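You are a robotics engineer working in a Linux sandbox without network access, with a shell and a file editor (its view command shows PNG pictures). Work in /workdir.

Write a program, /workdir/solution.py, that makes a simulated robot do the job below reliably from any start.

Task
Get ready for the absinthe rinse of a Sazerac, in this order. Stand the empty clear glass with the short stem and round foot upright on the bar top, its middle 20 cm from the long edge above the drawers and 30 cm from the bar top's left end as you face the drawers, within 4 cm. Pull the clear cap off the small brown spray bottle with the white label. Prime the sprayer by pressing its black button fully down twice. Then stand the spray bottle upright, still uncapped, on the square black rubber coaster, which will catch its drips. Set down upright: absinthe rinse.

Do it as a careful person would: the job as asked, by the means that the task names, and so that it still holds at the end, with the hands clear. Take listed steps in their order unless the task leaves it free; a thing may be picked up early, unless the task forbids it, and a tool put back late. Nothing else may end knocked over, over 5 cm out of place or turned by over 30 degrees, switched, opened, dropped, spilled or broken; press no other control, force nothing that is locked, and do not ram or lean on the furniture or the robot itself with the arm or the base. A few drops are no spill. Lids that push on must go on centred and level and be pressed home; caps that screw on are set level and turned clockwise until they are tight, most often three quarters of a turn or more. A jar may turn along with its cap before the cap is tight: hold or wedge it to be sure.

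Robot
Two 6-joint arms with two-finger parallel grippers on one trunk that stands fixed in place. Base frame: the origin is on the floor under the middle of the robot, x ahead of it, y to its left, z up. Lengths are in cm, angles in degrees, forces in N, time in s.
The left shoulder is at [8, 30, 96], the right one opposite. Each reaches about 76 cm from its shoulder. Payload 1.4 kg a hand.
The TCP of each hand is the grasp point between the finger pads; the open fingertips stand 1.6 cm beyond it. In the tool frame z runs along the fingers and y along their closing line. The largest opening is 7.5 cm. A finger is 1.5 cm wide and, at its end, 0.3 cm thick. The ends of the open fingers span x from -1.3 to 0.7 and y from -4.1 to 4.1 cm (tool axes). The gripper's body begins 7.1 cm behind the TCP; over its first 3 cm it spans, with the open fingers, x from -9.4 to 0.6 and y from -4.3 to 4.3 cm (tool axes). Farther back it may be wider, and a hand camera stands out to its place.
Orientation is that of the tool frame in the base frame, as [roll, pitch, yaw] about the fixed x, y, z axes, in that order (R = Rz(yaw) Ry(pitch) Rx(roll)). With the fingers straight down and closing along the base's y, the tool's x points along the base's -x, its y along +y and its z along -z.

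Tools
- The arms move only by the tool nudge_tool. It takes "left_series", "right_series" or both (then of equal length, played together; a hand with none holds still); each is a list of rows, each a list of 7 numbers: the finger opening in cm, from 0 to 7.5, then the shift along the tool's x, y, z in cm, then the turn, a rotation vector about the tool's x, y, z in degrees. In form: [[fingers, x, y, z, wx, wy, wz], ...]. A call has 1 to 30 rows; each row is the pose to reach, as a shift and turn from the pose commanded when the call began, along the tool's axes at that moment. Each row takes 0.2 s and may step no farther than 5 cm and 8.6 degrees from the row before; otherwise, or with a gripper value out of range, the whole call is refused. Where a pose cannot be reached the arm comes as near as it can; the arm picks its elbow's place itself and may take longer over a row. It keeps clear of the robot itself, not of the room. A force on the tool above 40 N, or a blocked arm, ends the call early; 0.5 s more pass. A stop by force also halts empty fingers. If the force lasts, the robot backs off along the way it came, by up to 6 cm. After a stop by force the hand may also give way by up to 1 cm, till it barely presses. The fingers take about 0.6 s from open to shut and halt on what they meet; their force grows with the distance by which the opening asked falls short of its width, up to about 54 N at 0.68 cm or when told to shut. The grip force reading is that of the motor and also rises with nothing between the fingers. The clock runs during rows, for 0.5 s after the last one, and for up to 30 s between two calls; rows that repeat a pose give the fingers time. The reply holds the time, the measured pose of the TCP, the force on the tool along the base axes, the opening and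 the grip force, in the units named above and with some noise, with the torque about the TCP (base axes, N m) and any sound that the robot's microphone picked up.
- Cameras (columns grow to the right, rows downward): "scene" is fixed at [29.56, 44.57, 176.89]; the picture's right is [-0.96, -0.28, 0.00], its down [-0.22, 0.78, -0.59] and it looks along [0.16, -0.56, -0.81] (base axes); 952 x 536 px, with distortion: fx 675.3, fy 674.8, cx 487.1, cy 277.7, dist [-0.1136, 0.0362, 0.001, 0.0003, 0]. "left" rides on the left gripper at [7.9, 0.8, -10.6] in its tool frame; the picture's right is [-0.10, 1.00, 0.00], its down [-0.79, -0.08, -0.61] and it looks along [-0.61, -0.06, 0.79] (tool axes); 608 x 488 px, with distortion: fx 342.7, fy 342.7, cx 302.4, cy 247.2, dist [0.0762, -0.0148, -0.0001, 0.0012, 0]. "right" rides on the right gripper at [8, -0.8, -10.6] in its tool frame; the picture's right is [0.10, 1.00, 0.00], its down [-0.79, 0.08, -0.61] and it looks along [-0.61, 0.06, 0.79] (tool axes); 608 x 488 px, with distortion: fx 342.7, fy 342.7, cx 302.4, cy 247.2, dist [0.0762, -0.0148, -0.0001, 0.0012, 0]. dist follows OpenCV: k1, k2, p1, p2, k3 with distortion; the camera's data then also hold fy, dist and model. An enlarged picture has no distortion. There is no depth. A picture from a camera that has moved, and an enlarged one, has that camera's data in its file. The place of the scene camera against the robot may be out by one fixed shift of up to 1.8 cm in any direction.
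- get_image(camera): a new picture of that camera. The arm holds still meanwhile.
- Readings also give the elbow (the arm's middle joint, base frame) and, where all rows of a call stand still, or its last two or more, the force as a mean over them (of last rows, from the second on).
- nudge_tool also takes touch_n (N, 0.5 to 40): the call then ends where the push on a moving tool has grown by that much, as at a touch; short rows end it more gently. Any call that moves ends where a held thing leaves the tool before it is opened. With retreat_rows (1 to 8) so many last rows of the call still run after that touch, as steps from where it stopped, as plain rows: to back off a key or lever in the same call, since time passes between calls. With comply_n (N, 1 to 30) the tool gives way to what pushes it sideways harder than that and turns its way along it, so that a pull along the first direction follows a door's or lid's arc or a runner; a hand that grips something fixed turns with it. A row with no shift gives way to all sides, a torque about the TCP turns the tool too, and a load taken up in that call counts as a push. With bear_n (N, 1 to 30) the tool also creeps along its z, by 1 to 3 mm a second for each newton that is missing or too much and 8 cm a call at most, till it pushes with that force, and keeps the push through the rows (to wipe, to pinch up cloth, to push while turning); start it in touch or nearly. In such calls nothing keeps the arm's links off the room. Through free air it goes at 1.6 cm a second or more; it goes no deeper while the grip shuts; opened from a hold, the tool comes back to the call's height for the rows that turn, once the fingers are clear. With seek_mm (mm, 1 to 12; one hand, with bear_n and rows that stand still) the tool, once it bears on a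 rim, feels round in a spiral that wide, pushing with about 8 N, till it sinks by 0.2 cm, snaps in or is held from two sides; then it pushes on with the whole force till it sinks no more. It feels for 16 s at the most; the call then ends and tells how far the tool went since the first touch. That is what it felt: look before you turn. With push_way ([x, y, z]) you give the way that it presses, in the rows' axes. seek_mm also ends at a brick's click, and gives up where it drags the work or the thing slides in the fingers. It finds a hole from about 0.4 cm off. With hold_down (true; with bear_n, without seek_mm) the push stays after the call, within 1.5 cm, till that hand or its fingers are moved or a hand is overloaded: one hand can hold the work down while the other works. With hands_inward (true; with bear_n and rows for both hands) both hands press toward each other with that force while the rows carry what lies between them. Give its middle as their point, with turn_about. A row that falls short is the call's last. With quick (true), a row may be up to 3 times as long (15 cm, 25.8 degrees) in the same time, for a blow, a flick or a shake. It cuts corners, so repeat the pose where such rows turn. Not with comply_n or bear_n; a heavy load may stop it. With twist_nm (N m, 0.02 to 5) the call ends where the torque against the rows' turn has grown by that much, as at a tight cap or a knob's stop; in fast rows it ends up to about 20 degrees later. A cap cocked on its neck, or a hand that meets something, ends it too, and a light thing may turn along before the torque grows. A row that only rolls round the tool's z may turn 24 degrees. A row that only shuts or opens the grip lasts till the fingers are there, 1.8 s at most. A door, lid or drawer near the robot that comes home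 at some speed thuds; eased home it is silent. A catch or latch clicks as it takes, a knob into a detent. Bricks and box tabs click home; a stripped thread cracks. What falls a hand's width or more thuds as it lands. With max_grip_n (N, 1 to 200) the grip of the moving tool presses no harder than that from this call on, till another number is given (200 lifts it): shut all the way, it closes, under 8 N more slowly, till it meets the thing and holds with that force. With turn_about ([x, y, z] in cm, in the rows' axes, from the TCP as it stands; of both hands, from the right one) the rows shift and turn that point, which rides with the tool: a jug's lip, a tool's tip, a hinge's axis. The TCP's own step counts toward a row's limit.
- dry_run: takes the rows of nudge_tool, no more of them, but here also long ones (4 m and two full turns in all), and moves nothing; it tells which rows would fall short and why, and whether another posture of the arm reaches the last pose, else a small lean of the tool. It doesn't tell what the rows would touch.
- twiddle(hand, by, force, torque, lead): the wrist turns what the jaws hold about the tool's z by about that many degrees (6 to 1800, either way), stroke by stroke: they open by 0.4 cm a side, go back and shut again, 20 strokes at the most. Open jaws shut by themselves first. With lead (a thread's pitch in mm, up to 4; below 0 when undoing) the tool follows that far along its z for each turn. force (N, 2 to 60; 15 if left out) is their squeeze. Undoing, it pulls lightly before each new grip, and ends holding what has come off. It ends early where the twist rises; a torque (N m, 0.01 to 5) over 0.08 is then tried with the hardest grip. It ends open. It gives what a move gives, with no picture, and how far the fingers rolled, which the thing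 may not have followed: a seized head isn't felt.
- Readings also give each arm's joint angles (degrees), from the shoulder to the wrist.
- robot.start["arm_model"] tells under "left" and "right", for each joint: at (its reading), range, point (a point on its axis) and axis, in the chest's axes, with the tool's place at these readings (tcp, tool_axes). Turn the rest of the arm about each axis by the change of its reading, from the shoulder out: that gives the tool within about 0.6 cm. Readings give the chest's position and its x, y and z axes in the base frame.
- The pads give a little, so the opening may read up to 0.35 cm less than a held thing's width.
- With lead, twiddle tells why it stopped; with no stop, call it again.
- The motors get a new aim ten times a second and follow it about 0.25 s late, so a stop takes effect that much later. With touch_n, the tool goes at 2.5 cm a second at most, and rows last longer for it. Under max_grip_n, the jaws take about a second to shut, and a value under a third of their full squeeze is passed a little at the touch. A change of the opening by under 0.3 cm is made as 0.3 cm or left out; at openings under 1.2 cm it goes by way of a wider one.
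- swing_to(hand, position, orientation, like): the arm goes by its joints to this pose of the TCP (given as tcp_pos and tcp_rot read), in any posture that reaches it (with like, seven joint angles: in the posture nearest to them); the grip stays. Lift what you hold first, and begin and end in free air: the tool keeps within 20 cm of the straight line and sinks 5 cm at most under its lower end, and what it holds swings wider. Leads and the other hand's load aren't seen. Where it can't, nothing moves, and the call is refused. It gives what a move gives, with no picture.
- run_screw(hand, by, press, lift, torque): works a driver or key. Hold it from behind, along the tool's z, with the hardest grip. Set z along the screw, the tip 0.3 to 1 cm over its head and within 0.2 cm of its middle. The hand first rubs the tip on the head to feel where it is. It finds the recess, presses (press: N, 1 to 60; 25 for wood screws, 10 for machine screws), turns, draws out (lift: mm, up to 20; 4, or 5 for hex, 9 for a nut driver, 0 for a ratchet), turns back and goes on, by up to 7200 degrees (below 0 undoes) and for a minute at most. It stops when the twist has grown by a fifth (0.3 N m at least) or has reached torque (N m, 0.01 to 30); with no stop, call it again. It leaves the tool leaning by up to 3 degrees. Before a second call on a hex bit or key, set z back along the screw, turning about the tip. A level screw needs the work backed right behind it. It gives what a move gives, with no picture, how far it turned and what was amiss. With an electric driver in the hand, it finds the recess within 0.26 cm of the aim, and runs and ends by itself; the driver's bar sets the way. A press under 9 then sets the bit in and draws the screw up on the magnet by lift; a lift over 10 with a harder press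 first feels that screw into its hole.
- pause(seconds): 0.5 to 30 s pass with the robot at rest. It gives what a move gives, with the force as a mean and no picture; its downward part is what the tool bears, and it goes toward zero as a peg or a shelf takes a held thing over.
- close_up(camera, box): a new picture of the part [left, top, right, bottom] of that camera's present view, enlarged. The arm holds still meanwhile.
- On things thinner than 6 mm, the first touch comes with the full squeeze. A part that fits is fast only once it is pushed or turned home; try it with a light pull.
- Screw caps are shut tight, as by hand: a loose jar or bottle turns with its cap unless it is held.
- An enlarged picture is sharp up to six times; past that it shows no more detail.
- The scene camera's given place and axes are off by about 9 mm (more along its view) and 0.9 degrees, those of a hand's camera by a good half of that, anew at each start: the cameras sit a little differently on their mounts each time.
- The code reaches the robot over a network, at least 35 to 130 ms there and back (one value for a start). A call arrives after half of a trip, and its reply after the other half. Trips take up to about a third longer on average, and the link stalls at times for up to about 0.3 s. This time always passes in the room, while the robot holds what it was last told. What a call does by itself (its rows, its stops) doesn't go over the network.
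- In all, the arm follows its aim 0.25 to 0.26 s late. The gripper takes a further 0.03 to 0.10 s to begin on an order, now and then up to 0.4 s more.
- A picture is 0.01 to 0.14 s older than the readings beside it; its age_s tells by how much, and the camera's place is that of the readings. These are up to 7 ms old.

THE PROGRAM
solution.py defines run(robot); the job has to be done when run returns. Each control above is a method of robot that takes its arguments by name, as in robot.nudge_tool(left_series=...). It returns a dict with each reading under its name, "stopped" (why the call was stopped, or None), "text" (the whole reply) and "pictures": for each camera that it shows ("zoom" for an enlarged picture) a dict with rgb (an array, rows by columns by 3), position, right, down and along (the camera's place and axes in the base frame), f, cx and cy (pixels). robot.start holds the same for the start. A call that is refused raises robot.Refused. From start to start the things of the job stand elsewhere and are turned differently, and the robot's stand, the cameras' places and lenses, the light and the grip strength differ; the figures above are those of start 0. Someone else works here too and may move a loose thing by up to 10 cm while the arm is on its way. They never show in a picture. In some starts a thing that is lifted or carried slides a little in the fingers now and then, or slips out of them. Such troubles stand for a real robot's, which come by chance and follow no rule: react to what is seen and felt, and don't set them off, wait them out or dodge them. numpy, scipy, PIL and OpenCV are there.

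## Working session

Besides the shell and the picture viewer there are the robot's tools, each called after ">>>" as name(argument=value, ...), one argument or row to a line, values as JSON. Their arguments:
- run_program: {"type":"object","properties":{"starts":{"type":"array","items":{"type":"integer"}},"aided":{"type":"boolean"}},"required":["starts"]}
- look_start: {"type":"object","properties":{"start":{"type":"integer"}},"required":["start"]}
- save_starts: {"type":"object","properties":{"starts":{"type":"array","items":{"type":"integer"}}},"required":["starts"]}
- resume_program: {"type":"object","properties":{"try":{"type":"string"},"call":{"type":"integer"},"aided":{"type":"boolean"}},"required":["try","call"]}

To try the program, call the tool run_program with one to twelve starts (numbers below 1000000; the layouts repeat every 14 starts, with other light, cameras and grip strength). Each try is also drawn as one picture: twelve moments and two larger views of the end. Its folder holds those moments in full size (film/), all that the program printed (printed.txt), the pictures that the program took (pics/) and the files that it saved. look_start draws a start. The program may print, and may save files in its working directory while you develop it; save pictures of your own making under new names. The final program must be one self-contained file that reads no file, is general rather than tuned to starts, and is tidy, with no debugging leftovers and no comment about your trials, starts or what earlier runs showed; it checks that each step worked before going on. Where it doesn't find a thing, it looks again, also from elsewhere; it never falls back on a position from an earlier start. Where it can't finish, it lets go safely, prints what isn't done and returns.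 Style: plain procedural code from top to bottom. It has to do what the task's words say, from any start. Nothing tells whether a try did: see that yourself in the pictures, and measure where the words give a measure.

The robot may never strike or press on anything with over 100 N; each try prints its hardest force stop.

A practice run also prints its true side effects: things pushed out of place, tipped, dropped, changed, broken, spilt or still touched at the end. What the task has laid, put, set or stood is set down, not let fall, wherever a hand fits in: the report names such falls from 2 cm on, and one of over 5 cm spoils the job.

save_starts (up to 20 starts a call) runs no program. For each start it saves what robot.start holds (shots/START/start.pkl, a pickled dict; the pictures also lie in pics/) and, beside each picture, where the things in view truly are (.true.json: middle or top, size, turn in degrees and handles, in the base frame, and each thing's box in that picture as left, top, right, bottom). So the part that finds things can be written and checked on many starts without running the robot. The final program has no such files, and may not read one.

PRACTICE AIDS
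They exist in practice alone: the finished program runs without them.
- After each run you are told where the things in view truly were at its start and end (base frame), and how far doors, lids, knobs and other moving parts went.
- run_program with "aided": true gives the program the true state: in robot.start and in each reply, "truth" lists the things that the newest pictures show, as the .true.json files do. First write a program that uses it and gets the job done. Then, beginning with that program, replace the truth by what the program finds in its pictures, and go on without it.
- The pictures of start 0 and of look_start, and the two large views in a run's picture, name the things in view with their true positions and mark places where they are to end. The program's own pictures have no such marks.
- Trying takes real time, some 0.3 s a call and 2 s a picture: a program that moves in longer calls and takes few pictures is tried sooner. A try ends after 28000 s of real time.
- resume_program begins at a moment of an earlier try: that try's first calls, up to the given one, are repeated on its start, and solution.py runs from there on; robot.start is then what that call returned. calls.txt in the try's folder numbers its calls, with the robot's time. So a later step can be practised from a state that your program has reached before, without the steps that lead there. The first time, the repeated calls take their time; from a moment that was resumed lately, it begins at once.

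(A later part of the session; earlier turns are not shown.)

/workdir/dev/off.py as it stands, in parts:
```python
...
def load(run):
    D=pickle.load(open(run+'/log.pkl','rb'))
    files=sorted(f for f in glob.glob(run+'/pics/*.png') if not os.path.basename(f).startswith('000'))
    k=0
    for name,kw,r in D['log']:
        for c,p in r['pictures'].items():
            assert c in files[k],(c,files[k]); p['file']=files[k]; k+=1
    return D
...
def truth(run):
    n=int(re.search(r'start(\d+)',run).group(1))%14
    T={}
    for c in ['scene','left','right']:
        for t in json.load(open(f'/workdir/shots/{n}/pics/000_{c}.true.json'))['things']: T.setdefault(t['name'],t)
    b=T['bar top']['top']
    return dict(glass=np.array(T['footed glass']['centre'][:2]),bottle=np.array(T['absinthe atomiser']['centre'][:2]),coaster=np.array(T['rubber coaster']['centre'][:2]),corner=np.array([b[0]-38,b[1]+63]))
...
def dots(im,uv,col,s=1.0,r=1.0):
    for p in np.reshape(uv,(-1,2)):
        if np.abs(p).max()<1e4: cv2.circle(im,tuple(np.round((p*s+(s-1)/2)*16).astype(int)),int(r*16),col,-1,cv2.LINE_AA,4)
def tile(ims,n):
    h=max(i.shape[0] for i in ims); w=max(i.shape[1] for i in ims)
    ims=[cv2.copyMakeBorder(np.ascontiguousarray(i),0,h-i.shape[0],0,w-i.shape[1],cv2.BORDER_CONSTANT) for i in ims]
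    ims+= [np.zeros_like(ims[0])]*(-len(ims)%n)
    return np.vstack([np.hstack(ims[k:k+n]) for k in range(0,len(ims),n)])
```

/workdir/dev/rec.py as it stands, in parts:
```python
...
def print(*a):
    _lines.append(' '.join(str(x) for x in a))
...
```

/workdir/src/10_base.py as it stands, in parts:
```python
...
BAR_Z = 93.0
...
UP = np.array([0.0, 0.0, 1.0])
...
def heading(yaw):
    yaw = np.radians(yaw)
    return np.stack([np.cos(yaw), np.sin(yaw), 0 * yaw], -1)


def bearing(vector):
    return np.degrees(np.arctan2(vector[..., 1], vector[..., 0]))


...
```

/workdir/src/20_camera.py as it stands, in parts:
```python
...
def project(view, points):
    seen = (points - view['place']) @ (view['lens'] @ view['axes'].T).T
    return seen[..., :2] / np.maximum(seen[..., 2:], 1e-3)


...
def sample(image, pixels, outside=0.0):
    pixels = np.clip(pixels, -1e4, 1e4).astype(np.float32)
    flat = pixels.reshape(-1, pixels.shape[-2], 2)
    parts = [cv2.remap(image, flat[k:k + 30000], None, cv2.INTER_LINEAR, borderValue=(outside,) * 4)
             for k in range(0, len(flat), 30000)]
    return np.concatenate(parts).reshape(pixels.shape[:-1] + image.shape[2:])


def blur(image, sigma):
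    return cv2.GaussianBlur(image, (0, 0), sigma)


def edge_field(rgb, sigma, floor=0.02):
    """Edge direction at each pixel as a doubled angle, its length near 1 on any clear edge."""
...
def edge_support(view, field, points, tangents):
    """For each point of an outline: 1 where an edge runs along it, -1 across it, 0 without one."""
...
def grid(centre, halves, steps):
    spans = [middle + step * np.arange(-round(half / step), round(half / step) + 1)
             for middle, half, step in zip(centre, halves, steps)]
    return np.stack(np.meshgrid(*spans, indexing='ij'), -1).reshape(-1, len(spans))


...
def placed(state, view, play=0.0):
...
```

```bash
cd /workdir && cat src/20_camera.py
```

```text
# ---------------------------------------------------------------- pictures

def as_view(picture):
    """A picture without distortion, with its lens matrix and its camera's stated place and axes."""
    lens = np.array([[picture['f'], 0, picture['cx']], [0, picture.get('fy', picture['f']), picture['cy']], [0, 0, 1]])
    rgb = np.ascontiguousarray(picture['rgb'])
    if 'dist' in picture:
        maps = cv2.initUndistortRectifyMap(lens, np.asarray(picture['dist'], float), None, lens,
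                                           rgb.shape[1::-1], cv2.CV_32FC1)
        rgb = cv2.remap(rgb, *maps, cv2.INTER_CUBIC, borderMode=cv2.BORDER_REPLICATE)
    axes = Rotation.from_matrix(np.stack([picture['right'], picture['down'], picture['along']], 1)).as_matrix()
    return {'rgb': rgb, 'lens': lens, 'axes': axes, 'place': np.array(picture['position'], float)}


def project(view, points):
    seen = (points - view['place']) @ (view['lens'] @ view['axes'].T).T
    return seen[..., :2] / np.maximum(seen[..., 2:], 1e-3)


def on_bar(view, pixels):
    """Where the rays through these pixels meet the plane of the bar top."""
    rays = (pixels - view['lens'][:2, 2]) / np.diag(view['lens'])[:2] @ view['axes'][:, :2].T + view['axes'][:, 2]
    return view['place'] + rays * (BAR_Z - view['place'][2]) / np.minimum(rays[..., 2:], -1e-3)


def bar_to_pixels(view):
    return view['lens'] @ view['axes'].T @ np.column_stack([np.eye(3)[:, :2], BAR_Z * UP - view['place']])


def sample(image, pixels, outside=0.0):
    pixels = np.clip(pixels, -1e4, 1e4).astype(np.float32)
    flat = pixels.reshape(-1, pixels.shape[-2], 2)
    parts = [cv2.remap(image, flat[k:k + 30000], None, cv2.INTER_LINEAR, borderValue=(outside,) * 4)
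             for k in range(0, len(flat), 30000)]
    return np.concatenate(parts).reshape(pixels.shape[:-1] + image.shape[2:])


def blur(image, sigma):
    return cv2.GaussianBlur(image, (0, 0), sigma)


def edge_field(rgb, sigma, floor=0.02):
    """Edge direction at each pixel as a doubled angle, its length near 1 on any clear edge."""
    level = blur(np.log(rgb.astype(np.float32) + 20), sigma)
    gx, gy = (cv2.Sobel(level, cv2.CV_32F, *order, scale=sigma / 8) for order in ((1, 0), (0, 1)))
    tensor = blur(np.stack([(gx * gx - gy * gy).mean(2), (2 * gx * gy).mean(2), (gx * gx + gy * gy).mean(2)], 2),
                  sigma)
    return tensor[..., :2] / (tensor[..., 2:] + floor ** 2)


def edge_support(view, field, points, tangents):
    """For each point of an outline: 1 where an edge runs along it, -1 across it, 0 without one."""
    pixels = project(view, points)
    along = project(view, points + 0.05 * tangents) - pixels
    dx, dy = along[..., 0], along[..., 1]
    found = sample(field, pixels)
    return (found[..., 0] * (dy * dy - dx * dx) - found[..., 1] * 2 * dx * dy) / (dx * dx + dy * dy + 1e-9)


def grid(centre, halves, steps):
    spans = [middle + step * np.arange(-round(half / step), round(half / step) + 1)
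             for middle, half, step in zip(centre, halves, steps)]
    return np.stack(np.meshgrid(*spans, indexing='ij'), -1).reshape(-1, len(spans))


def scene_mosaic(state):
    """The scene camera's whole view at twice its sharpness, from four enlarged pictures."""
    height, width = state['robot'].start['pictures']['scene']['rgb'].shape[:2]
    wide, high = int(0.525 * width), int(0.525 * height)
    tiles = [as_view(state['robot'].close_up(camera='scene', box=[left, top, left + wide, top + high])
                     ['pictures']['zoom']) for left in (0, width - wide) for top in (0, height - high)]
    f = max(tile['lens'][0, 0] for tile in tiles)
    corners = np.vstack([(np.array([(0, 0), tile['rgb'].shape[1::-1]]) - tile['lens'][:2, 2]) * f / tile['lens'][0, 0]
                         for tile in tiles])
    lens = np.array([[f, 0, -corners[:, 0].min()], [0, f, -corners[:, 1].min()], [0, 0, 1]])
    rgb = np.zeros((int(np.ptp(corners[:, 1])), int(np.ptp(corners[:, 0])), 3), np.uint8)
    for border in (cv2.BORDER_REPLICATE, cv2.BORDER_TRANSPARENT):
        for tile in tiles:
            cv2.warpAffine(tile['rgb'], (lens @ np.linalg.inv(tile['lens']))[:2], rgb.shape[1::-1], rgb,
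                           cv2.INTER_LINEAR, border)
    return corrected_scene(state, dict(tiles[0], rgb=rgb, lens=lens))


def corrected_scene(state, view):
    stated = as_view(state['robot'].start['pictures']['scene']) if 'stated' not in state else state['stated']
    state['stated'] = stated
    return dict(view, axes=turn(state['scene_error'][:3]) @ stated['axes'],
                place=stated['place'] + state['scene_error'][3:])


def hand_view(state, hand):
    """A new picture from a hand, placed by the calibration as it stands."""
    view = as_view(state['robot'].get_image(camera=hand)['pictures'][hand])
    tcp, axes = read_pose(state['reply'], hand)
    if hand not in state['mount']:
        state['mount'][hand] = (view['place'] - tcp) @ axes, axes.T @ view['axes']
    return placed(state, dict(view, hand=hand, angles=joint_angles(hand, tcp, axes)[0],
                              opening=state['reply'][hand + '_grip_width']))


def placed(state, view, play=0.0):
    hand = view['hand']
    tcp, axes, _ = arm_frames(hand, view['angles'] + joint_errors(state, hand, view['angles']) + play)
    place, mount_axes = state['mount'][hand]
    twist = turn(state['mount_error'][hand])
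    return dict(view, tcp=tcp, tool=axes, axes=axes @ twist @ mount_axes,
                place=tcp + axes @ (FINGERTIPS + twist @ (place - FINGERTIPS)))


# ---------------------------------------------------------------- calibration

FINGERTIPS = np.array([0.6, 0.0, 1.6])
FINGER_EDGES = np.array([[[0.6, 0.0, 1.6], [-0.88, 0.0, 1.6]], [[-0.88, 0.0, 1.6], [-4.3, 0.0, -3.58]],
                         [[0.7, 0.13, 1.6], [0.7, 0.63, -1.24]], [[0.7, 0.63, -1.24], [0.7, 1.58, -3.5]]])


def fit_mount(state, hand, views):
    """Finds where the camera sits on its hand from the outline of the open fingers."""
    share = np.linspace(0.1, 0.9, 10)[:, None, None]
    spans = FINGER_EDGES[:, 1] - FINGER_EDGES[:, 0]
    points = (FINGER_EDGES[:, 0] + share * spans).reshape(-1, 3) + [0, OPEN / 2, 0]
    tangents = np.tile(spans / np.linalg.norm(spans, axis=1, keepdims=True), (len(share), 1))
    points, tangents = (np.vstack([part, part * [1, -1, 1]]) for part in (points, tangents))
    place, axes = state['mount'][hand]
    view = {'lens': views[0]['lens'], 'place': place, 'axes': axes}
    shift = np.zeros(3)
    for sigma, floor, halves, steps in ((2.0, 0.02, (1.5, 1.5, 2.4), (0.1, 0.1, 0.2)),
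                                        (0.8, 0.08, (0.16, 0.16, 0.4), (0.02, 0.02, 0.04))):
        field = np.mean([edge_field(each['rgb'], sigma, floor) for each in views], 0)
        shifts = shift + grid(np.zeros(3), halves, steps) @ axes.T
        shift = shifts[edge_support(view, field, points - shifts[:, None], tangents).mean(1).argmax()]
    state['mount'][hand] = place + shift, axes


def speckle(grey, fine, coarse):
    detail = blur(grey, fine) - blur(grey, coarse)
    return detail / np.sqrt(blur(detail * detail, 2 * coarse) + 1e-4)


def log_grey(rgb):
    return np.log(cv2.cvtColor(rgb, cv2.COLOR_RGB2GRAY).astype(np.float32) + 15)


def match_patches(scene, view, radius, fine, half_w, half_h):
    """Pairs of pixels (hand picture, scene picture) that show the same patch of the stone."""
    grey = log_grey(view['rgb'])
    height, width = grey.shape
    to_scene = bar_to_pixels(scene) @ np.linalg.inv(bar_to_pixels(view))
    size = (width + 2 * radius, height + 2 * radius)
    stretched = to_scene @ np.array([[1, 0, -radius], [0, 1 / 3, -radius - 1 / 3], [0, 0, 1]])
    expected = cv2.warpPerspective(log_grey(scene['rgb']), stretched, (size[0], 3 * size[1]),
                                   flags=cv2.INTER_LINEAR | cv2.WARP_INVERSE_MAP, borderMode=cv2.BORDER_REPLICATE)
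    expected = speckle(cv2.resize(expected, size, interpolation=cv2.INTER_AREA), fine, 5 * fine)
    seen = speckle(grey, fine, 5 * fine)
    centres = np.mgrid[half_w + 12:width - half_w - 12:26, half_h + 10:height - half_h:22].reshape(2, -1).T
    pairs = []
    for u, v in centres[np.linalg.norm(on_bar(view, centres) - view['place'], axis=1) < 65]:
        scores = cv2.matchTemplate(expected[v - half_h:v + half_h + 2 * radius, u - half_w:u + half_w + 2 * radius],
                                   seen[v - half_h:v + half_h, u - half_w:u + half_w], cv2.TM_CCOEFF_NORMED)
        _, best, _, (i, j) = cv2.minMaxLoc(scores)
        if best > 0.35 and 0 < i < 2 * radius and 0 < j < 2 * radius:
            di, dj = ((a - c) / (2 * (a - 2 * b + c) - 1e-9) for a, b, c in (scores[j, i - 1:i + 2], scores[j - 1:j + 2, i]))
            there = to_scene @ [u + i + di - radius, v + j + dj - radius, 1]
            pairs.append([u, v, *there[:2] / there[2]])
    return np.array(pairs).reshape(-1, 4)


def match_stone(scene, view):
    """Matches the bar top's speckle between a hand picture and the scene, coarse to fine."""
    for radius, fine, half_w, half_h, tolerance in ((80, 2.0, 32, 22, 6.0), (20, 1.5, 24, 16, 3.0),
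                                                    (6, 1.2, 24, 16, 1.5)):
        pairs = match_patches(scene, view, radius, fine, half_w, half_h)
        if len(pairs) < 15:
            return None
        points = on_bar(scene, pairs[:, 2:])
        agree = cv2.findHomography(points[:, :2], pairs[:, :2], cv2.RANSAC, tolerance, maxIters=4000)[1].ravel() > 0
        if agree.sum() < 15:
            return None
        pairs, points = pairs[agree], points[agree]

        def shifted(change, view=view):
            return dict(view, axes=turn(change[:3]) @ view['axes'], place=view['place'] + change[3:])

        view = shifted(least_squares(lambda change: np.append(project(shifted(change), points) - pairs[:, :2],
                                                              0.2 * change), np.zeros(6), loss='soft_l1').x)
    return pairs[np.linspace(0, len(pairs) - 1, min(len(pairs), 60)).astype(int)] if len(pairs) >= 30 else None


def calibrate(state):
    """Fits the scene camera's place and the arms' joint offsets to all matched hand pictures."""
    views = state['matched']
    spread = np.concatenate([[0.6] * 3, [1.5] * 3, [0.06, 0.15, 0.5], ([2.0] * 6 + [0.35] * 3) * 2,
                             [0.25, 0.1, 0.1, 0.15, 0.2, 0.25] * len(views)])

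    def adopt(values):
        state['scene_error'], state['sag'] = values[:6], values[6:9]
        for hand, own in zip(HANDS, values[9:27].reshape(2, 9)):
            state['offsets'][hand], state['mount_error'][hand] = own[:6], own[6:]
        state['scene'] = corrected_scene(state, state['scene'])

    def misfit(values):
        adopt(values)
        plays = values[27:].reshape(-1, 6)
        return np.concatenate([(project(placed(state, view, play), on_bar(state['scene'], view['pairs'][:, 2:]))
                                - view['pairs'][:, :2]).ravel() for view, play in zip(views, plays)])

    values = np.zeros(len(spread))
    owner = np.repeat(np.arange(len(views)), [2 * len(view['pairs']) for view in views])
    for _ in range(5):
        errors = misfit(values)
        slopes = np.zeros((len(errors), len(values)))
        for k in range(33):
            nudged = values.copy()
            nudged[k if k < 27 else slice(k, None, 6)] += 0.01
            slopes[np.arange(len(errors)), k if k < 27 else k + 6 * owner] = (misfit(nudged) - errors) / 0.01
        weights = 1 / np.hypot(1, errors / (3 * np.median(np.abs(errors)) + 0.3))
        values = values - np.linalg.solve(slopes.T @ (slopes * weights[:, None]) + np.diag(spread ** -2),
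                                          slopes.T @ (errors * weights) + values / spread ** 2)
    state['fit'] = values, np.sqrt(np.mean(misfit(values) ** 2))
    adopt(values)
```

```bash
cd /workdir && cat dev/rec.py dev/off.py dev/t2.py dev/survey0.py
```

```text
# ---- development recorder
import pickle as _pk, time as _tm, traceback as _tb, builtins as _bi
class _Rec:
    def __init__(s, robot):
        s._r = robot; s.start = robot.start; s.Refused = robot.Refused; s.log = []
    def __getattr__(s, name):
        def call(**kw):
            r = getattr(s._r, name)(**kw)
            q = {k: v for k, v in r.items() if k != 'pictures'}
            q['pictures'] = {c: dict({k: v for k, v in p.items() if k != 'rgb'}) for c, p in r['pictures'].items()}
            s.log.append((name, kw, q))
            return r
        return call
_run = run
_lines = []
def print(*a):
    _lines.append(' '.join(str(x) for x in a))
def run(robot):
    rec = _Rec(robot)
    np.set_printoptions(suppress=True, precision=2, linewidth=200)
    try:
        _run(rec)
    except Exception:
        _lines.append(_tb.format_exc()); _bi.print(_tb.format_exc()[-600:])
    _pk.dump(dict(start=robot.start, log=rec.log), open('log.pkl', 'wb'))
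    open('log.txt', 'w').write('\n'.join(_lines) + '\n')
    _bi.print('\n'.join(_lines[-2:])[-400:])
"""offline helpers: exec the src parts, replay logs"""
import glob,pickle,json,time,sys,os,re
import numpy as np, cv2
np.set_printoptions(suppress=True,linewidth=220,precision=2)
for _f in sorted(glob.glob('/workdir/src/*.py')): exec(compile(open(_f).read(),_f,'exec'))
def load(run):
    D=pickle.load(open(run+'/log.pkl','rb'))
    files=sorted(f for f in glob.glob(run+'/pics/*.png') if not os.path.basename(f).startswith('000'))
    k=0
    for name,kw,r in D['log']:
        for c,p in r['pictures'].items():
            assert c in files[k],(c,files[k]); p['file']=files[k]; k+=1
    return D
def with_rgb(r):
    return dict(r,pictures={c:dict(p,rgb=cv2.imread(p['file'])[:,:,::-1].copy()) for c,p in r['pictures'].items()})
class Replay:
    class Refused(Exception): pass
    def __init__(s,run):
        D=load(run); s.start=D['start']; s.log=D['log']; s.i=0
    def __getattr__(s,name):
        def call(**kw):
            n,_,r=s.log[s.i]; assert n==name,(s.i,n,name); s.i+=1
            return with_rgb(r)
        return call
def truth(run):
    n=int(re.search(r'start(\d+)',run).group(1))%14
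    T={}
    for c in ['scene','left','right']:
        for t in json.load(open(f'/workdir/shots/{n}/pics/000_{c}.true.json'))['things']: T.setdefault(t['name'],t)
    b=T['bar top']['top']
    return dict(glass=np.array(T['footed glass']['centre'][:2]),bottle=np.array(T['absinthe atomiser']['centre'][:2]),coaster=np.array(T['rubber coaster']['centre'][:2]),corner=np.array([b[0]-38,b[1]+63]))
def survey_replay(run):
    rb=Replay(run); S=new_state(rb); S['scene']=scene_mosaic(S); V=[]
    while rb.i<len(rb.log):
        n,kw,r=rb.log[rb.i]
        if n=='get_image': V.append(hand_view(S,kw['camera']))
        else: S['reply']=r; rb.i+=1
    return S,V
def dots(im,uv,col,s=1.0,r=1.0):
    for p in np.reshape(uv,(-1,2)):
        if np.abs(p).max()<1e4: cv2.circle(im,tuple(np.round((p*s+(s-1)/2)*16).astype(int)),int(r*16),col,-1,cv2.LINE_AA,4)
def tile(ims,n):
    h=max(i.shape[0] for i in ims); w=max(i.shape[1] for i in ims)
    ims=[cv2.copyMakeBorder(np.ascontiguousarray(i),0,h-i.shape[0],0,w-i.shape[1],cv2.BORDER_CONSTANT) for i in ims]
    ims+= [np.zeros_like(ims[0])]*(-len(ims)%n)
    return np.vstack([np.hstack(ims[k:k+n]) for k in range(0,len(ims),n)])
exec(open('/workdir/dev/off.py').read())
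os.makedirs('/workdir/cache',exist_ok=True)
for run in sorted(glob.glob('runs/00[45]_*')):
    t0=time.time(); S,V=survey_replay(run)
    V=[v for v in V if v['opening']>7.3]; ms=[]
    for h in HANDS:
        p0=S['mount'][h][0]; fit_mount(S,h,[v for v in V if v['hand']==h]); ms.append(S['mount'][h][0]-p0)
    t1=time.time(); ns=[]
    for v in V:
        pr=match_stone(S['scene'],placed(S,v)); ns.append(0 if pr is None else len(pr))
        if pr is not None: S['matched'].append(dict(v,pairs=pr))
    t2=time.time(); calibrate(S); t3=time.time(); x=S['fit'][0]
    print(run[5:],ns,'rms %.2f'%S['fit'][1],'t %.1f %.1f %.1f'%(t1-t0,t2-t1,t3-t2),'mount',*ms,'\n   scene',x[:6],'sag',x[6:9],'L',x[9:18].round(1),'R',x[18:27].round(1))
    S.pop('robot'); pickle.dump((S,V),open('/workdir/cache/'+run[5:]+'.pkl','wb'))

SURVEY = ((30, 34, 110, 22, 0), (-5, 38, 110, 27, 0), (-42, 41, 110, 30, 0), (-25, 47, 113, 48, -30), (-25, 50, 114, 62, 15))
def run(robot):
    S = new_state(robot)
    for left in (0, 452):
        for top in (0, 254):
            robot.close_up(camera='scene', box=[left, top, left + 500, top + 282])
    for h in HANDS:
        move(S, h, [polar_pose(h, 25, 28, 110, 18)])
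    for h in HANDS:
        for v in SURVEY:
            p = polar_pose(h, *v)
            st = move(S, h, [p])
            robot.get_image(camera=h)
            print(h, v, st, true_pose(S, h) - p, [k for k in S['reply'] if 'reach' in k])
        if SWEEP:
            for g in (5.0, 2.5, 0.0, 7.5):
                print(set_grip(S, h, g)); robot.get_image(camera=h)
        move(S, h, [polar_pose(h, 25, 28, 110, 18)])
SWEEP = False
```

```bash
cd /workdir && cat > dev/t3.py <<'EOF'
exec(open('/workdir/dev/off.py').read())
def cached(name):
    S,V=pickle.load(open('/workdir/cache/'+name+'.pkl','rb')); return S,[placed(S,v) for v in V]
def circ(xy,r,z,n=24): return np.array([*xy,BAR_Z+z])+r*heading(np.arange(n)*360/n)
name=sys.argv[1]; S,V=cached(name); T=truth(name)
P=np.vstack([circ(T['glass'],3.82,11.6),circ(T['glass'],3.38,0.1),circ(T['bottle'],1.95,0),circ(T['bottle'],1,12.3,8),circ(T['coaster'],3.7,.4),
  [[T['corner'][0],T['corner'][1]-k,93] for k in range(0,100,2)],[[T['corner'][0]+k,T['corner'][1],93] for k in range(0,60,2)]])
ims=[]
for v in V:
    im=v['rgb'].copy(); dots(im,project(v,P),(255,0,0),r=1.5); ims.append(cv2.resize(im,None,fx=.62,fy=.62,interpolation=cv2.INTER_AREA)[::-1,::-1])
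sc=S['scene']['rgb'].copy(); dots(sc,project(S['scene'],P),(255,0,0),r=1.5)
cv2.imwrite('pics/a.png',tile(ims,5)[:,:,::-1]); cv2.imwrite('pics/b.png',sc[:,:,::-1])
EOF
python dev/t3.py 004_start6
```

```text
(no output)
```

View /workdir/pics/a.png

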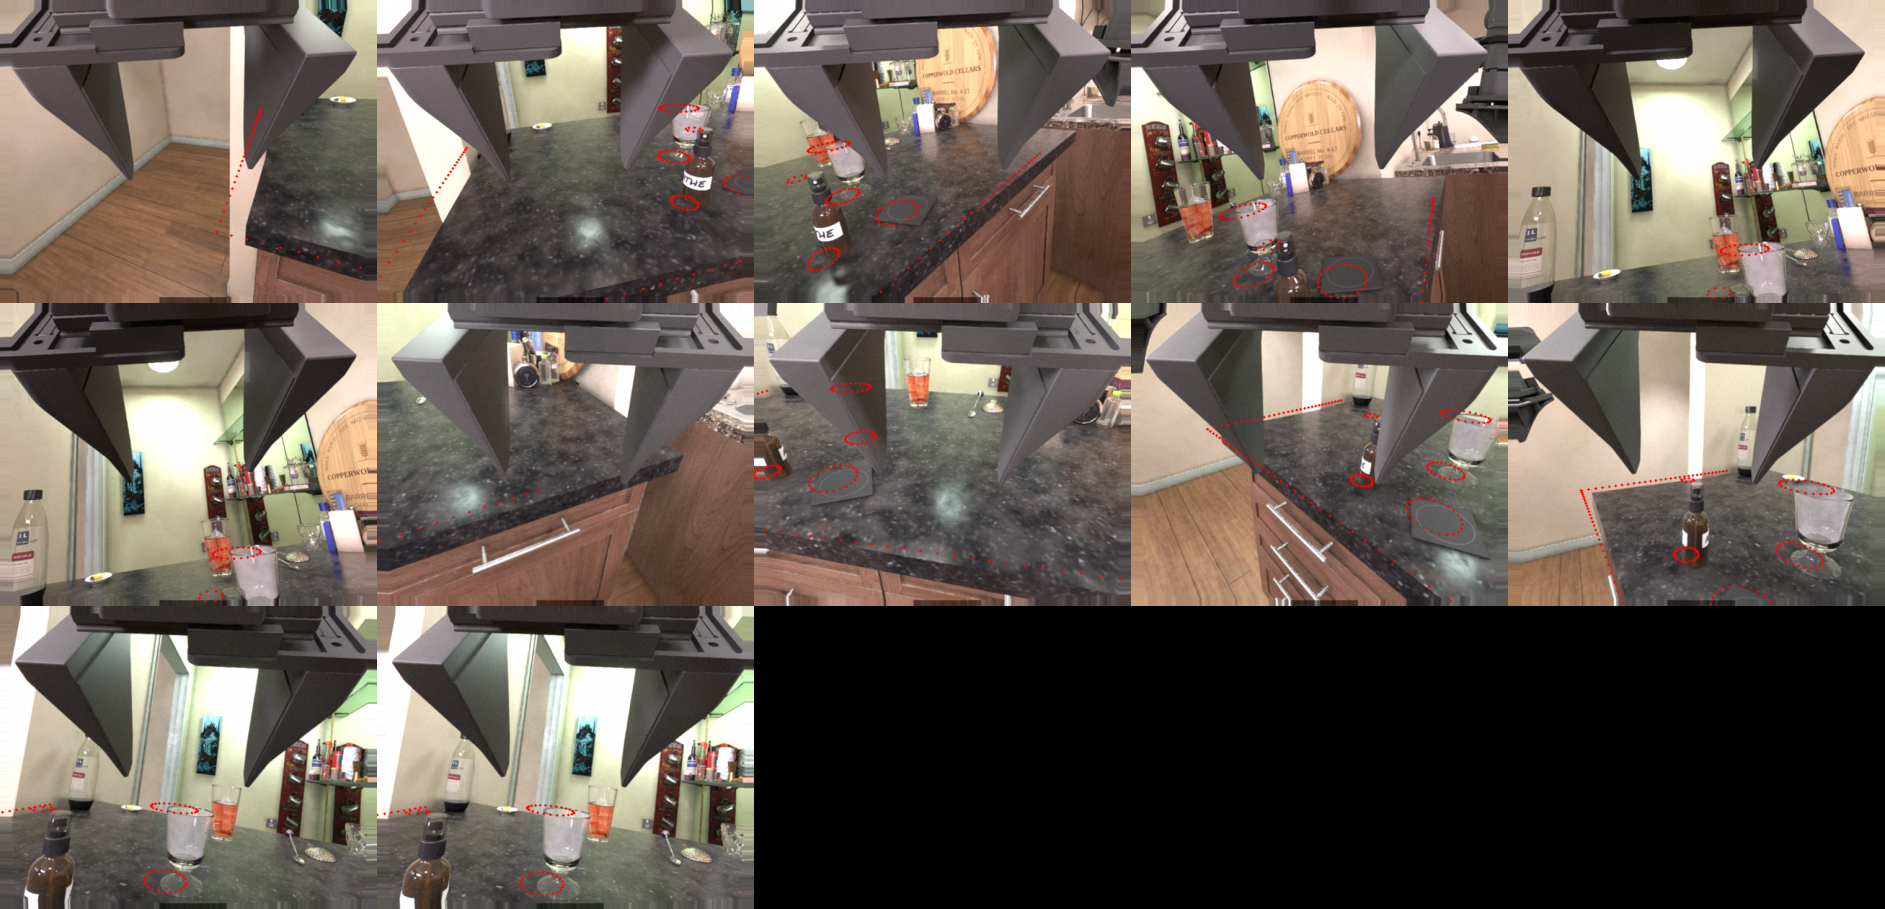

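View /workdir/pics/b.png

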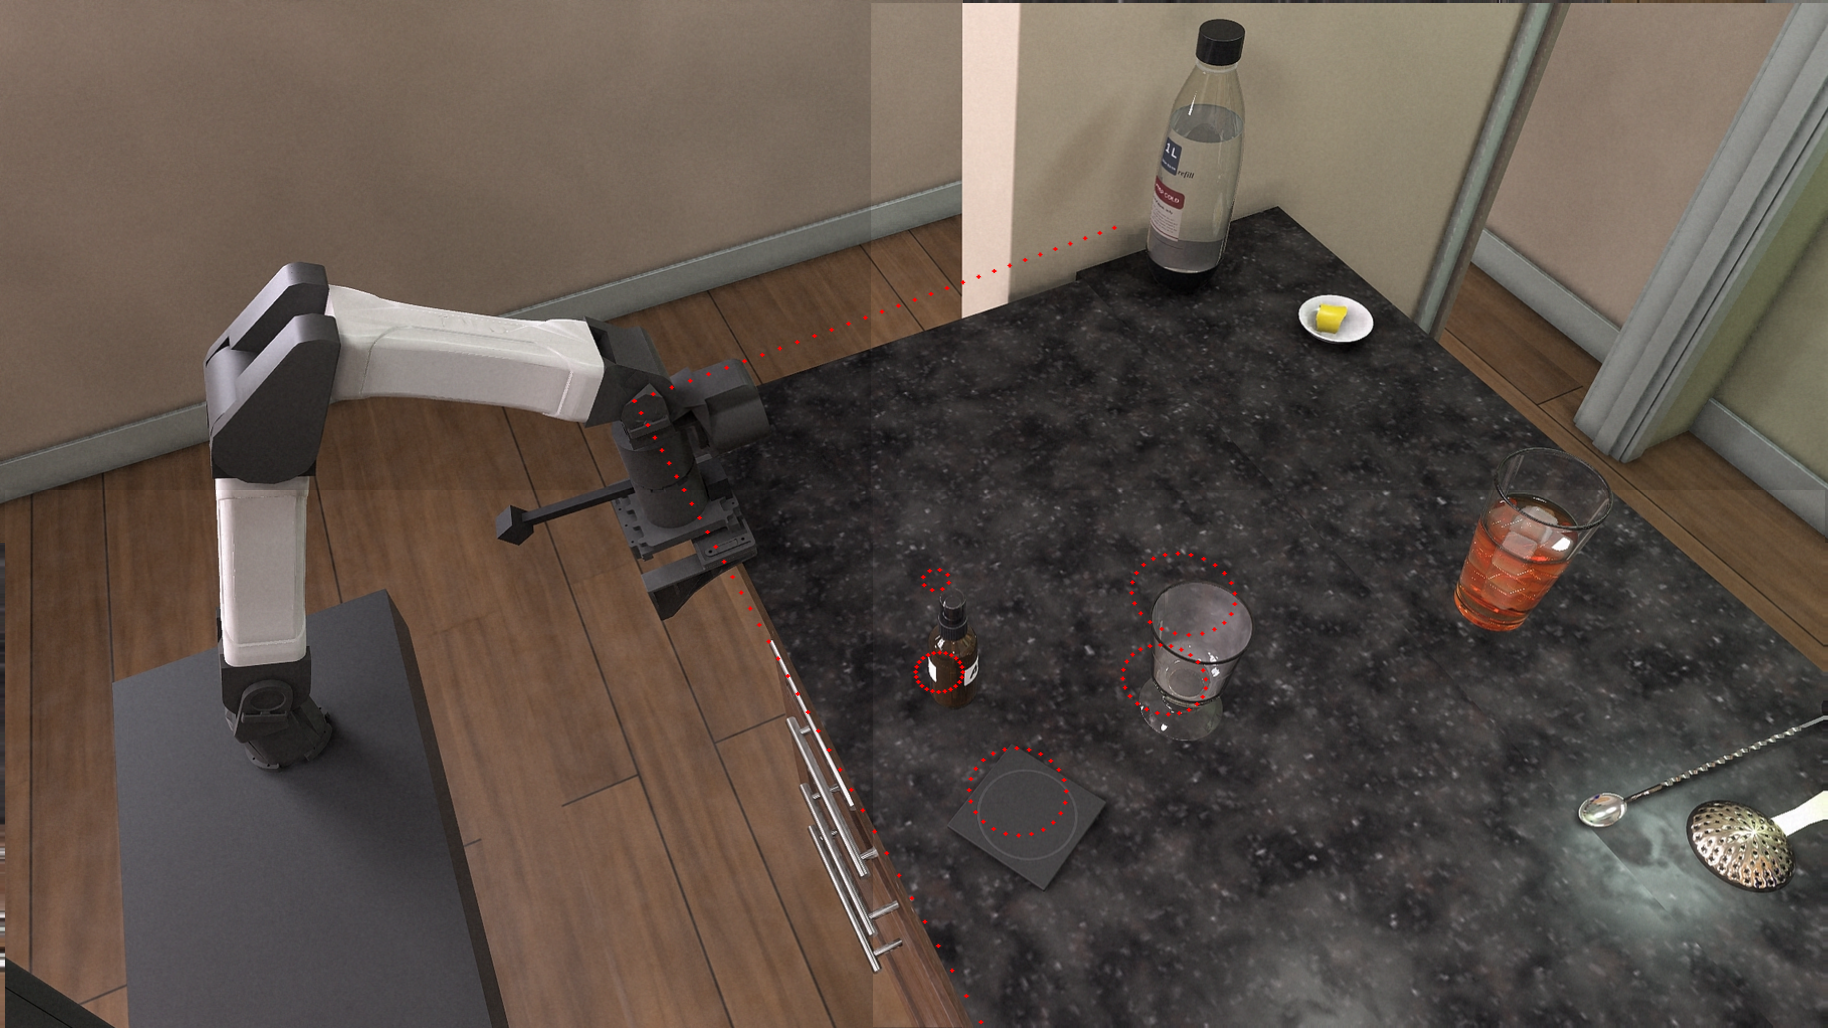

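```bash
cd /workdir && cat > dev/t4.py <<'EOF'
exec(open('/workdir/dev/off.py').read())
def cached(name):
    S,V=pickle.load(open('/workdir/cache/'+name+'.pkl','rb')); return S,[placed(S,v) for v in V]
ims=[]
for name in sorted(os.listdir('cache')):
    name=name[:-4]; S,V=cached(name); T=truth(name)
    for key,z,half in (('glass',6,8),('bottle',6,8)):
        P=np.array([*T[key],93+z]); best=None
        for v in V:
            uv=project(v,P); d=np.linalg.norm(P-v['place'])
            if 100<uv[0]<508 and 60<uv[1]<260 and (P-v['place'])@v['axes'][:,2]>5 and (best is None or d<best[0]): best=(d,v,uv)
        if best:
            d,v,uv=best; r=half*342/d*1.25
            M=np.array([[-r/110,0,uv[0]+r],[0,-r/110,uv[1]+r]])
            ims.append(cv2.warpAffine(v['rgb'],M,(220,220),flags=cv2.INTER_CUBIC|cv2.WARP_INVERSE_MAP))
cv2.imwrite('pics/a.png',tile(ims,8)[:,:,::-1])
EOF
python dev/t4.py
```

```text
(no output)
```

View /workdir/pics/a.png

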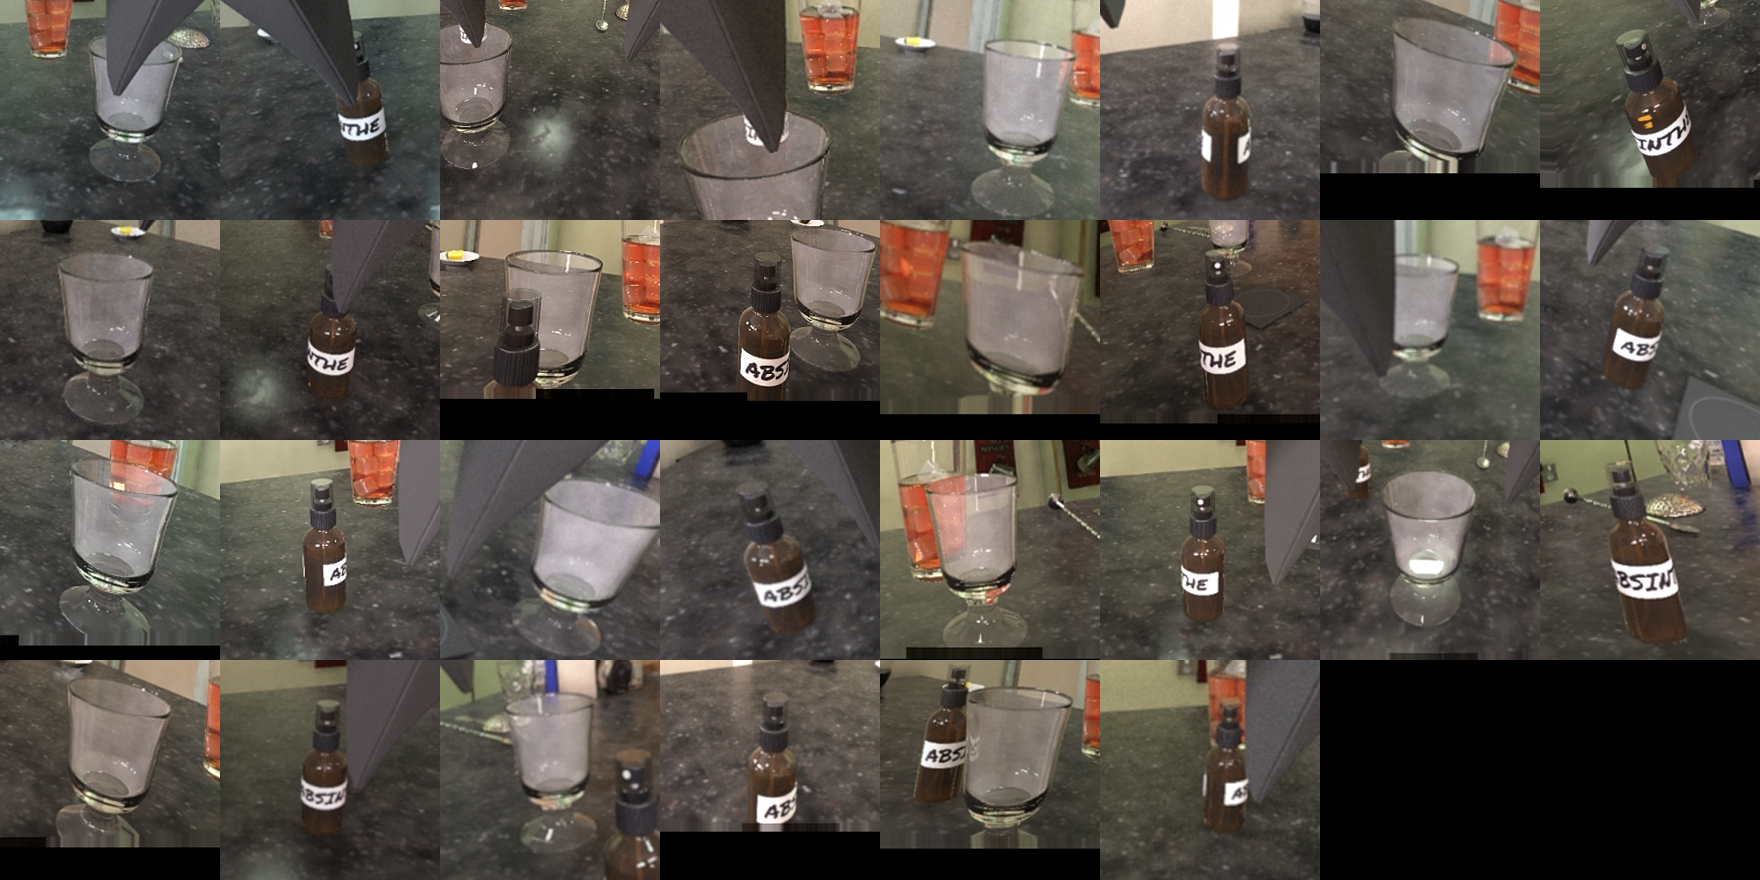

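```bash
cd /workdir && cat > src/30_find.py <<'EOF'


# ---------------------------------------------------------------- finding things

def wall(*profile):
    """Outline points up both sides of a round thing: radius, height, slope, and 1 or -1 for the side."""
    rows = []
    for (r0, z0), (r1, z1) in zip(profile, profile[1:]):
        count = max(1, round(np.hypot(r1 - r0, z1 - z0) / 0.55))
        rows += [(r0 + share * (r1 - r0), z0 + share * (z1 - z0), (r1 - r0) / (z1 - z0), side)
                 for share in (np.arange(count) + 0.5) / count for side in (1, -1)]
    return rows


def ring(radius, height, half_arc, count):
    """Outline points on a level circle: radius, height, angle from the viewer's side, and 0."""
    return [(radius, height, half_arc * (2 * (k + 0.5) / count - 1), 0) for k in range(count)]


BODY = (wall((1.95, 0.3), (1.95, 7.0), (1.75, 7.7), (1.25, 8.25)) + wall((1.15, 8.5), (1.15, 9.9))
        + ring(1.95, 0.05, 70, 6) + ring(1.95, 3.1, 80, 8) + ring(1.95, 5.4, 80, 8))
CAP = wall((1.0, 0.15), (1.0, 2.15)) + ring(1.0, 2.25, 180, 8)
OUTLINES = {
    'glass': np.array(wall((3.1, 4.2), (3.18, 5.0), (3.45, 8.0), (3.78, 11.3)) + ring(3.8, 11.55, 180, 32)
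                      + ring(3.38, 0.15, 110, 14)),
    'bottle': np.array(BODY),
    'cap': np.array(CAP)}


def outline(view, name, bases):
    """Points and tangents of the outline that a round thing shows if it stands at each of `bases`."""
    radius, height, slope, side = OUTLINES[name].T
    to_camera = (view['place'] - bases)[:, None]
    grazing = (radius - slope * (height - to_camera[..., 2])) / np.hypot(to_camera[..., 0], to_camera[..., 1])
    angle = np.where(side == 0, slope, side * np.degrees(np.arccos(np.clip(grazing, -1, 1))))
    out = heading(bearing(to_camera) + angle)
    tangents = np.where((side == 0)[:, None], out[..., [1, 0, 2]] * [-1, 1, 0], slope[:, None] * out + UP)
    return bases[:, None] + radius[:, None] * out + height[:, None] * UP, tangents


def fields(view, blur_cm, near):
    """Edge and colour fields of a view, smoothed over about `blur_cm` for things at `near`."""
    sigma = np.clip(blur_cm * view['lens'][0, 0] / np.linalg.norm(near - view['place']), 0.7, 5.0)
    level = np.log(blur(view['rgb'].astype(np.float32), 1.5 * sigma) + 10)
    return edge_field(view['rgb'], sigma), np.stack([level[..., 0] - level[..., 2], level.mean(2)], 2)


def colour_step(view, colours, bases, heights, inner, outer):
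    """How much browner and lighter a thing is than what lies on either side of it."""
    across = heading(bearing(view['place'] - bases) + 90)[:, None, None]
    offsets = np.array([-outer, -inner, inner, outer])[:, None]
    points = bases[:, None, None] + np.array(heights)[:, None, None] * UP + offsets * across
    found = sample(colours, project(view, points).reshape(len(bases), -1, 2), np.nan).reshape(len(bases), -1, 4, 2)
    return np.nan_to_num(found[:, :, 1:3] - found[:, :, [0, 3]])


def likeness(view, field, name, bases):
    """How well the picture fits the thing standing at each of `bases`."""
    edges, colours = field
    score = edge_support(view, edges, *outline(view, name, bases)).mean(1)
    if name == 'bottle':
        score += np.clip(colour_step(view, colours, bases, (1.0, 2.0, 6.3, 7.0), 1.1, 2.8)[..., 0], -0.3, 0.3).mean((1, 2))
        score += np.clip(colour_step(view, colours, bases, (3.6, 4.9), 1.4, 2.8)[..., 1], 0, 1).mean((1, 2)) / 5
    if name == 'glass':
        score += np.clip(colour_step(view, colours, bases, (6.0, 7.5, 9.0, 10.5), 2.4, 4.6)[..., 1], -0.3, 0.3).mean((1, 2)) / 2
    return score


def search(views, name, centre, halves):
    """The best place for a round thing within `halves` of `centre`, and how well it fits there."""
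    best = np.asarray(centre, float)
    for step, blur_cm in ((0.45, 0.2), (0.12, 0.08), (0.03, 0.05)):
        bases = grid(best, halves, [step] * 3)
        scores = np.mean([likeness(view, fields(view, blur_cm, best), name, bases) for view in views], 0)
        best, halves = bases[scores.argmax()], np.minimum(halves, 1.5 * step)
    return best, scores.max()
EOF
cat >> dev/off.py <<'EOF'
def cached(name):
    S,V=pickle.load(open('/workdir/cache/'+name+'.pkl','rb')); return S,[placed(S,v) for v in V]
def names(): return [n[:-4] for n in sorted(os.listdir('/workdir/cache')) if n[0]=='0']
def crop(v,P,half,size=220,pts=None):
    uv=project(v,P); r=half*v['lens'][0,0]/np.linalg.norm(P-v['place']); s=2*r/size*(-1 if 'hand' in v else 1)
    M=np.array([[s,0,uv[0]-s*size/2],[0,s,uv[1]-s*size/2]])
    im=cv2.warpAffine(v['rgb'],M,(size,size),flags=cv2.INTER_CUBIC|cv2.WARP_INVERSE_MAP)
    if pts is not None: dots(im,(project(v,pts)-M[:,2])/s,(255,0,0),r=0.9)
    return im
EOF
cat > dev/t5.py <<'EOF'
exec(open('/workdir/dev/off.py').read())
ims=[]
for name in names():
    S,V=cached(name); T=truth(name); sc=S['scene']; out=[]
    for key in ('glass','bottle'):
        t0=time.time(); p,s=search([sc],key,[60,0,93],[25,55,0]); t=time.time()-t0
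        bases=grid([60,0,93],[25,55,0],[.45]*3); q=likeness(sc,fields(sc,.2,np.array([60,0,93])),key,bases)
        out+=[key,p[:2]-T[key],'%.2f coarse %.2f second %.2f t%.1f'%(s,q.max(),q[np.linalg.norm(bases-p,axis=1)>3].max(),t)]
        ims.append(crop(sc,p+[0,0,6],8,pts=outline(sc,key,p[None])[0]))
    print(name,*out)
cv2.imwrite('pics/a.png',tile(ims,8)[:,:,::-1])
EOF
python dev/t5.py
```

```text
004_start23 glass [ 0.73 -2.01] 0.79 coarse 0.80 second 0.32 t1.2 bottle [ 2.22 -3.18] 0.75 coarse 0.64 second 0.42 t0.9
004_start4 glass [0.8  0.28] 0.87 coarse 0.89 second 0.64 t1.0 bottle [0.22 0.37] 0.91 coarse 0.83 second 0.47 t0.8
004_start6 glass [-0.34 -2.66] 0.74 coarse 0.84 second 0.49 t0.9 bottle [-0.48 -3.42] 0.81 coarse 0.75 second 0.64 t0.9
005_start0 glass [ 0.28 -0.54] 0.84 coarse 0.97 second 0.48 t0.9 bottle [-0.2   0.86] 0.89 coarse 0.87 second 0.59 t0.9
005_start1 glass [-0.58  0.18] 0.96 coarse 0.86 second 0.32 t1.0 bottle [-0.32  0.03] 0.91 coarse 0.80 second 0.51 t0.9
005_start10 glass [-0.87 -0.16] 0.79 coarse 0.84 second 0.45 t1.0 bottle [-1.91 -1.15] 0.84 coarse 0.86 second 0.68 t0.9
005_start11 glass [-0.82 -0.92] 0.83 coarse 0.95 second 0.41 t1.0 bottle [-0.65 -0.81] 0.79 coarse 0.78 second 0.57 t0.9
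005_start12 glass [1.33 1.87] 0.84 coarse 0.89 second 0.65 t1.0 bottle [-0.27  0.15] 0.88 coarse 0.85 second 0.63 t1.0
005_start13 glass [1.02 0.47] 0.89 coarse 0.92 second 0.54 t1.0 bottle [ 0.56 -0.02] 0.89 coarse 0.83 second 0.55 t0.8
005_start3 glass [-2.14 -1.38] 0.92 coarse 0.87 second 0.34 t1.0 bottle [ 1.21 -0.68] 0.84 coarse 0.82 second 0.50 t0.9
005_start30 glass [-0.29  1.12] 0.76 coarse 0.88 second 0.40 t0.9 bottle [-0.71  0.58] 0.76 coarse 0.67 second 0.41 t0.9
005_start32 glass [0.47 0.37] 0.83 coarse 0.83 second 0.51 t1.0 bottle [0.46 0.46] 0.93 coarse 0.80 second 0.60 t0.9
005_start5 glass [0.49 0.69] 0.77 coarse 0.83 second 0.32 t1.0 bottle [0.46 0.3 ] 0.94 coarse 0.90 second 0.56 t1.0
005_start7 glass [-0.05 -0.46] 0.81 coarse 0.90 second 0.47 t1.0 bottle [ 0.16 -0.29] 0.68 coarse 0.72 second 0.50 t0.9
005_start8 glass [ 0.43 -1.45] 0.77 coarse 0.79 second 0.43 t1.0 bottle [ 1.58 -2.68] 0.92 coarse 0.81 second 0.61 t0.9
```

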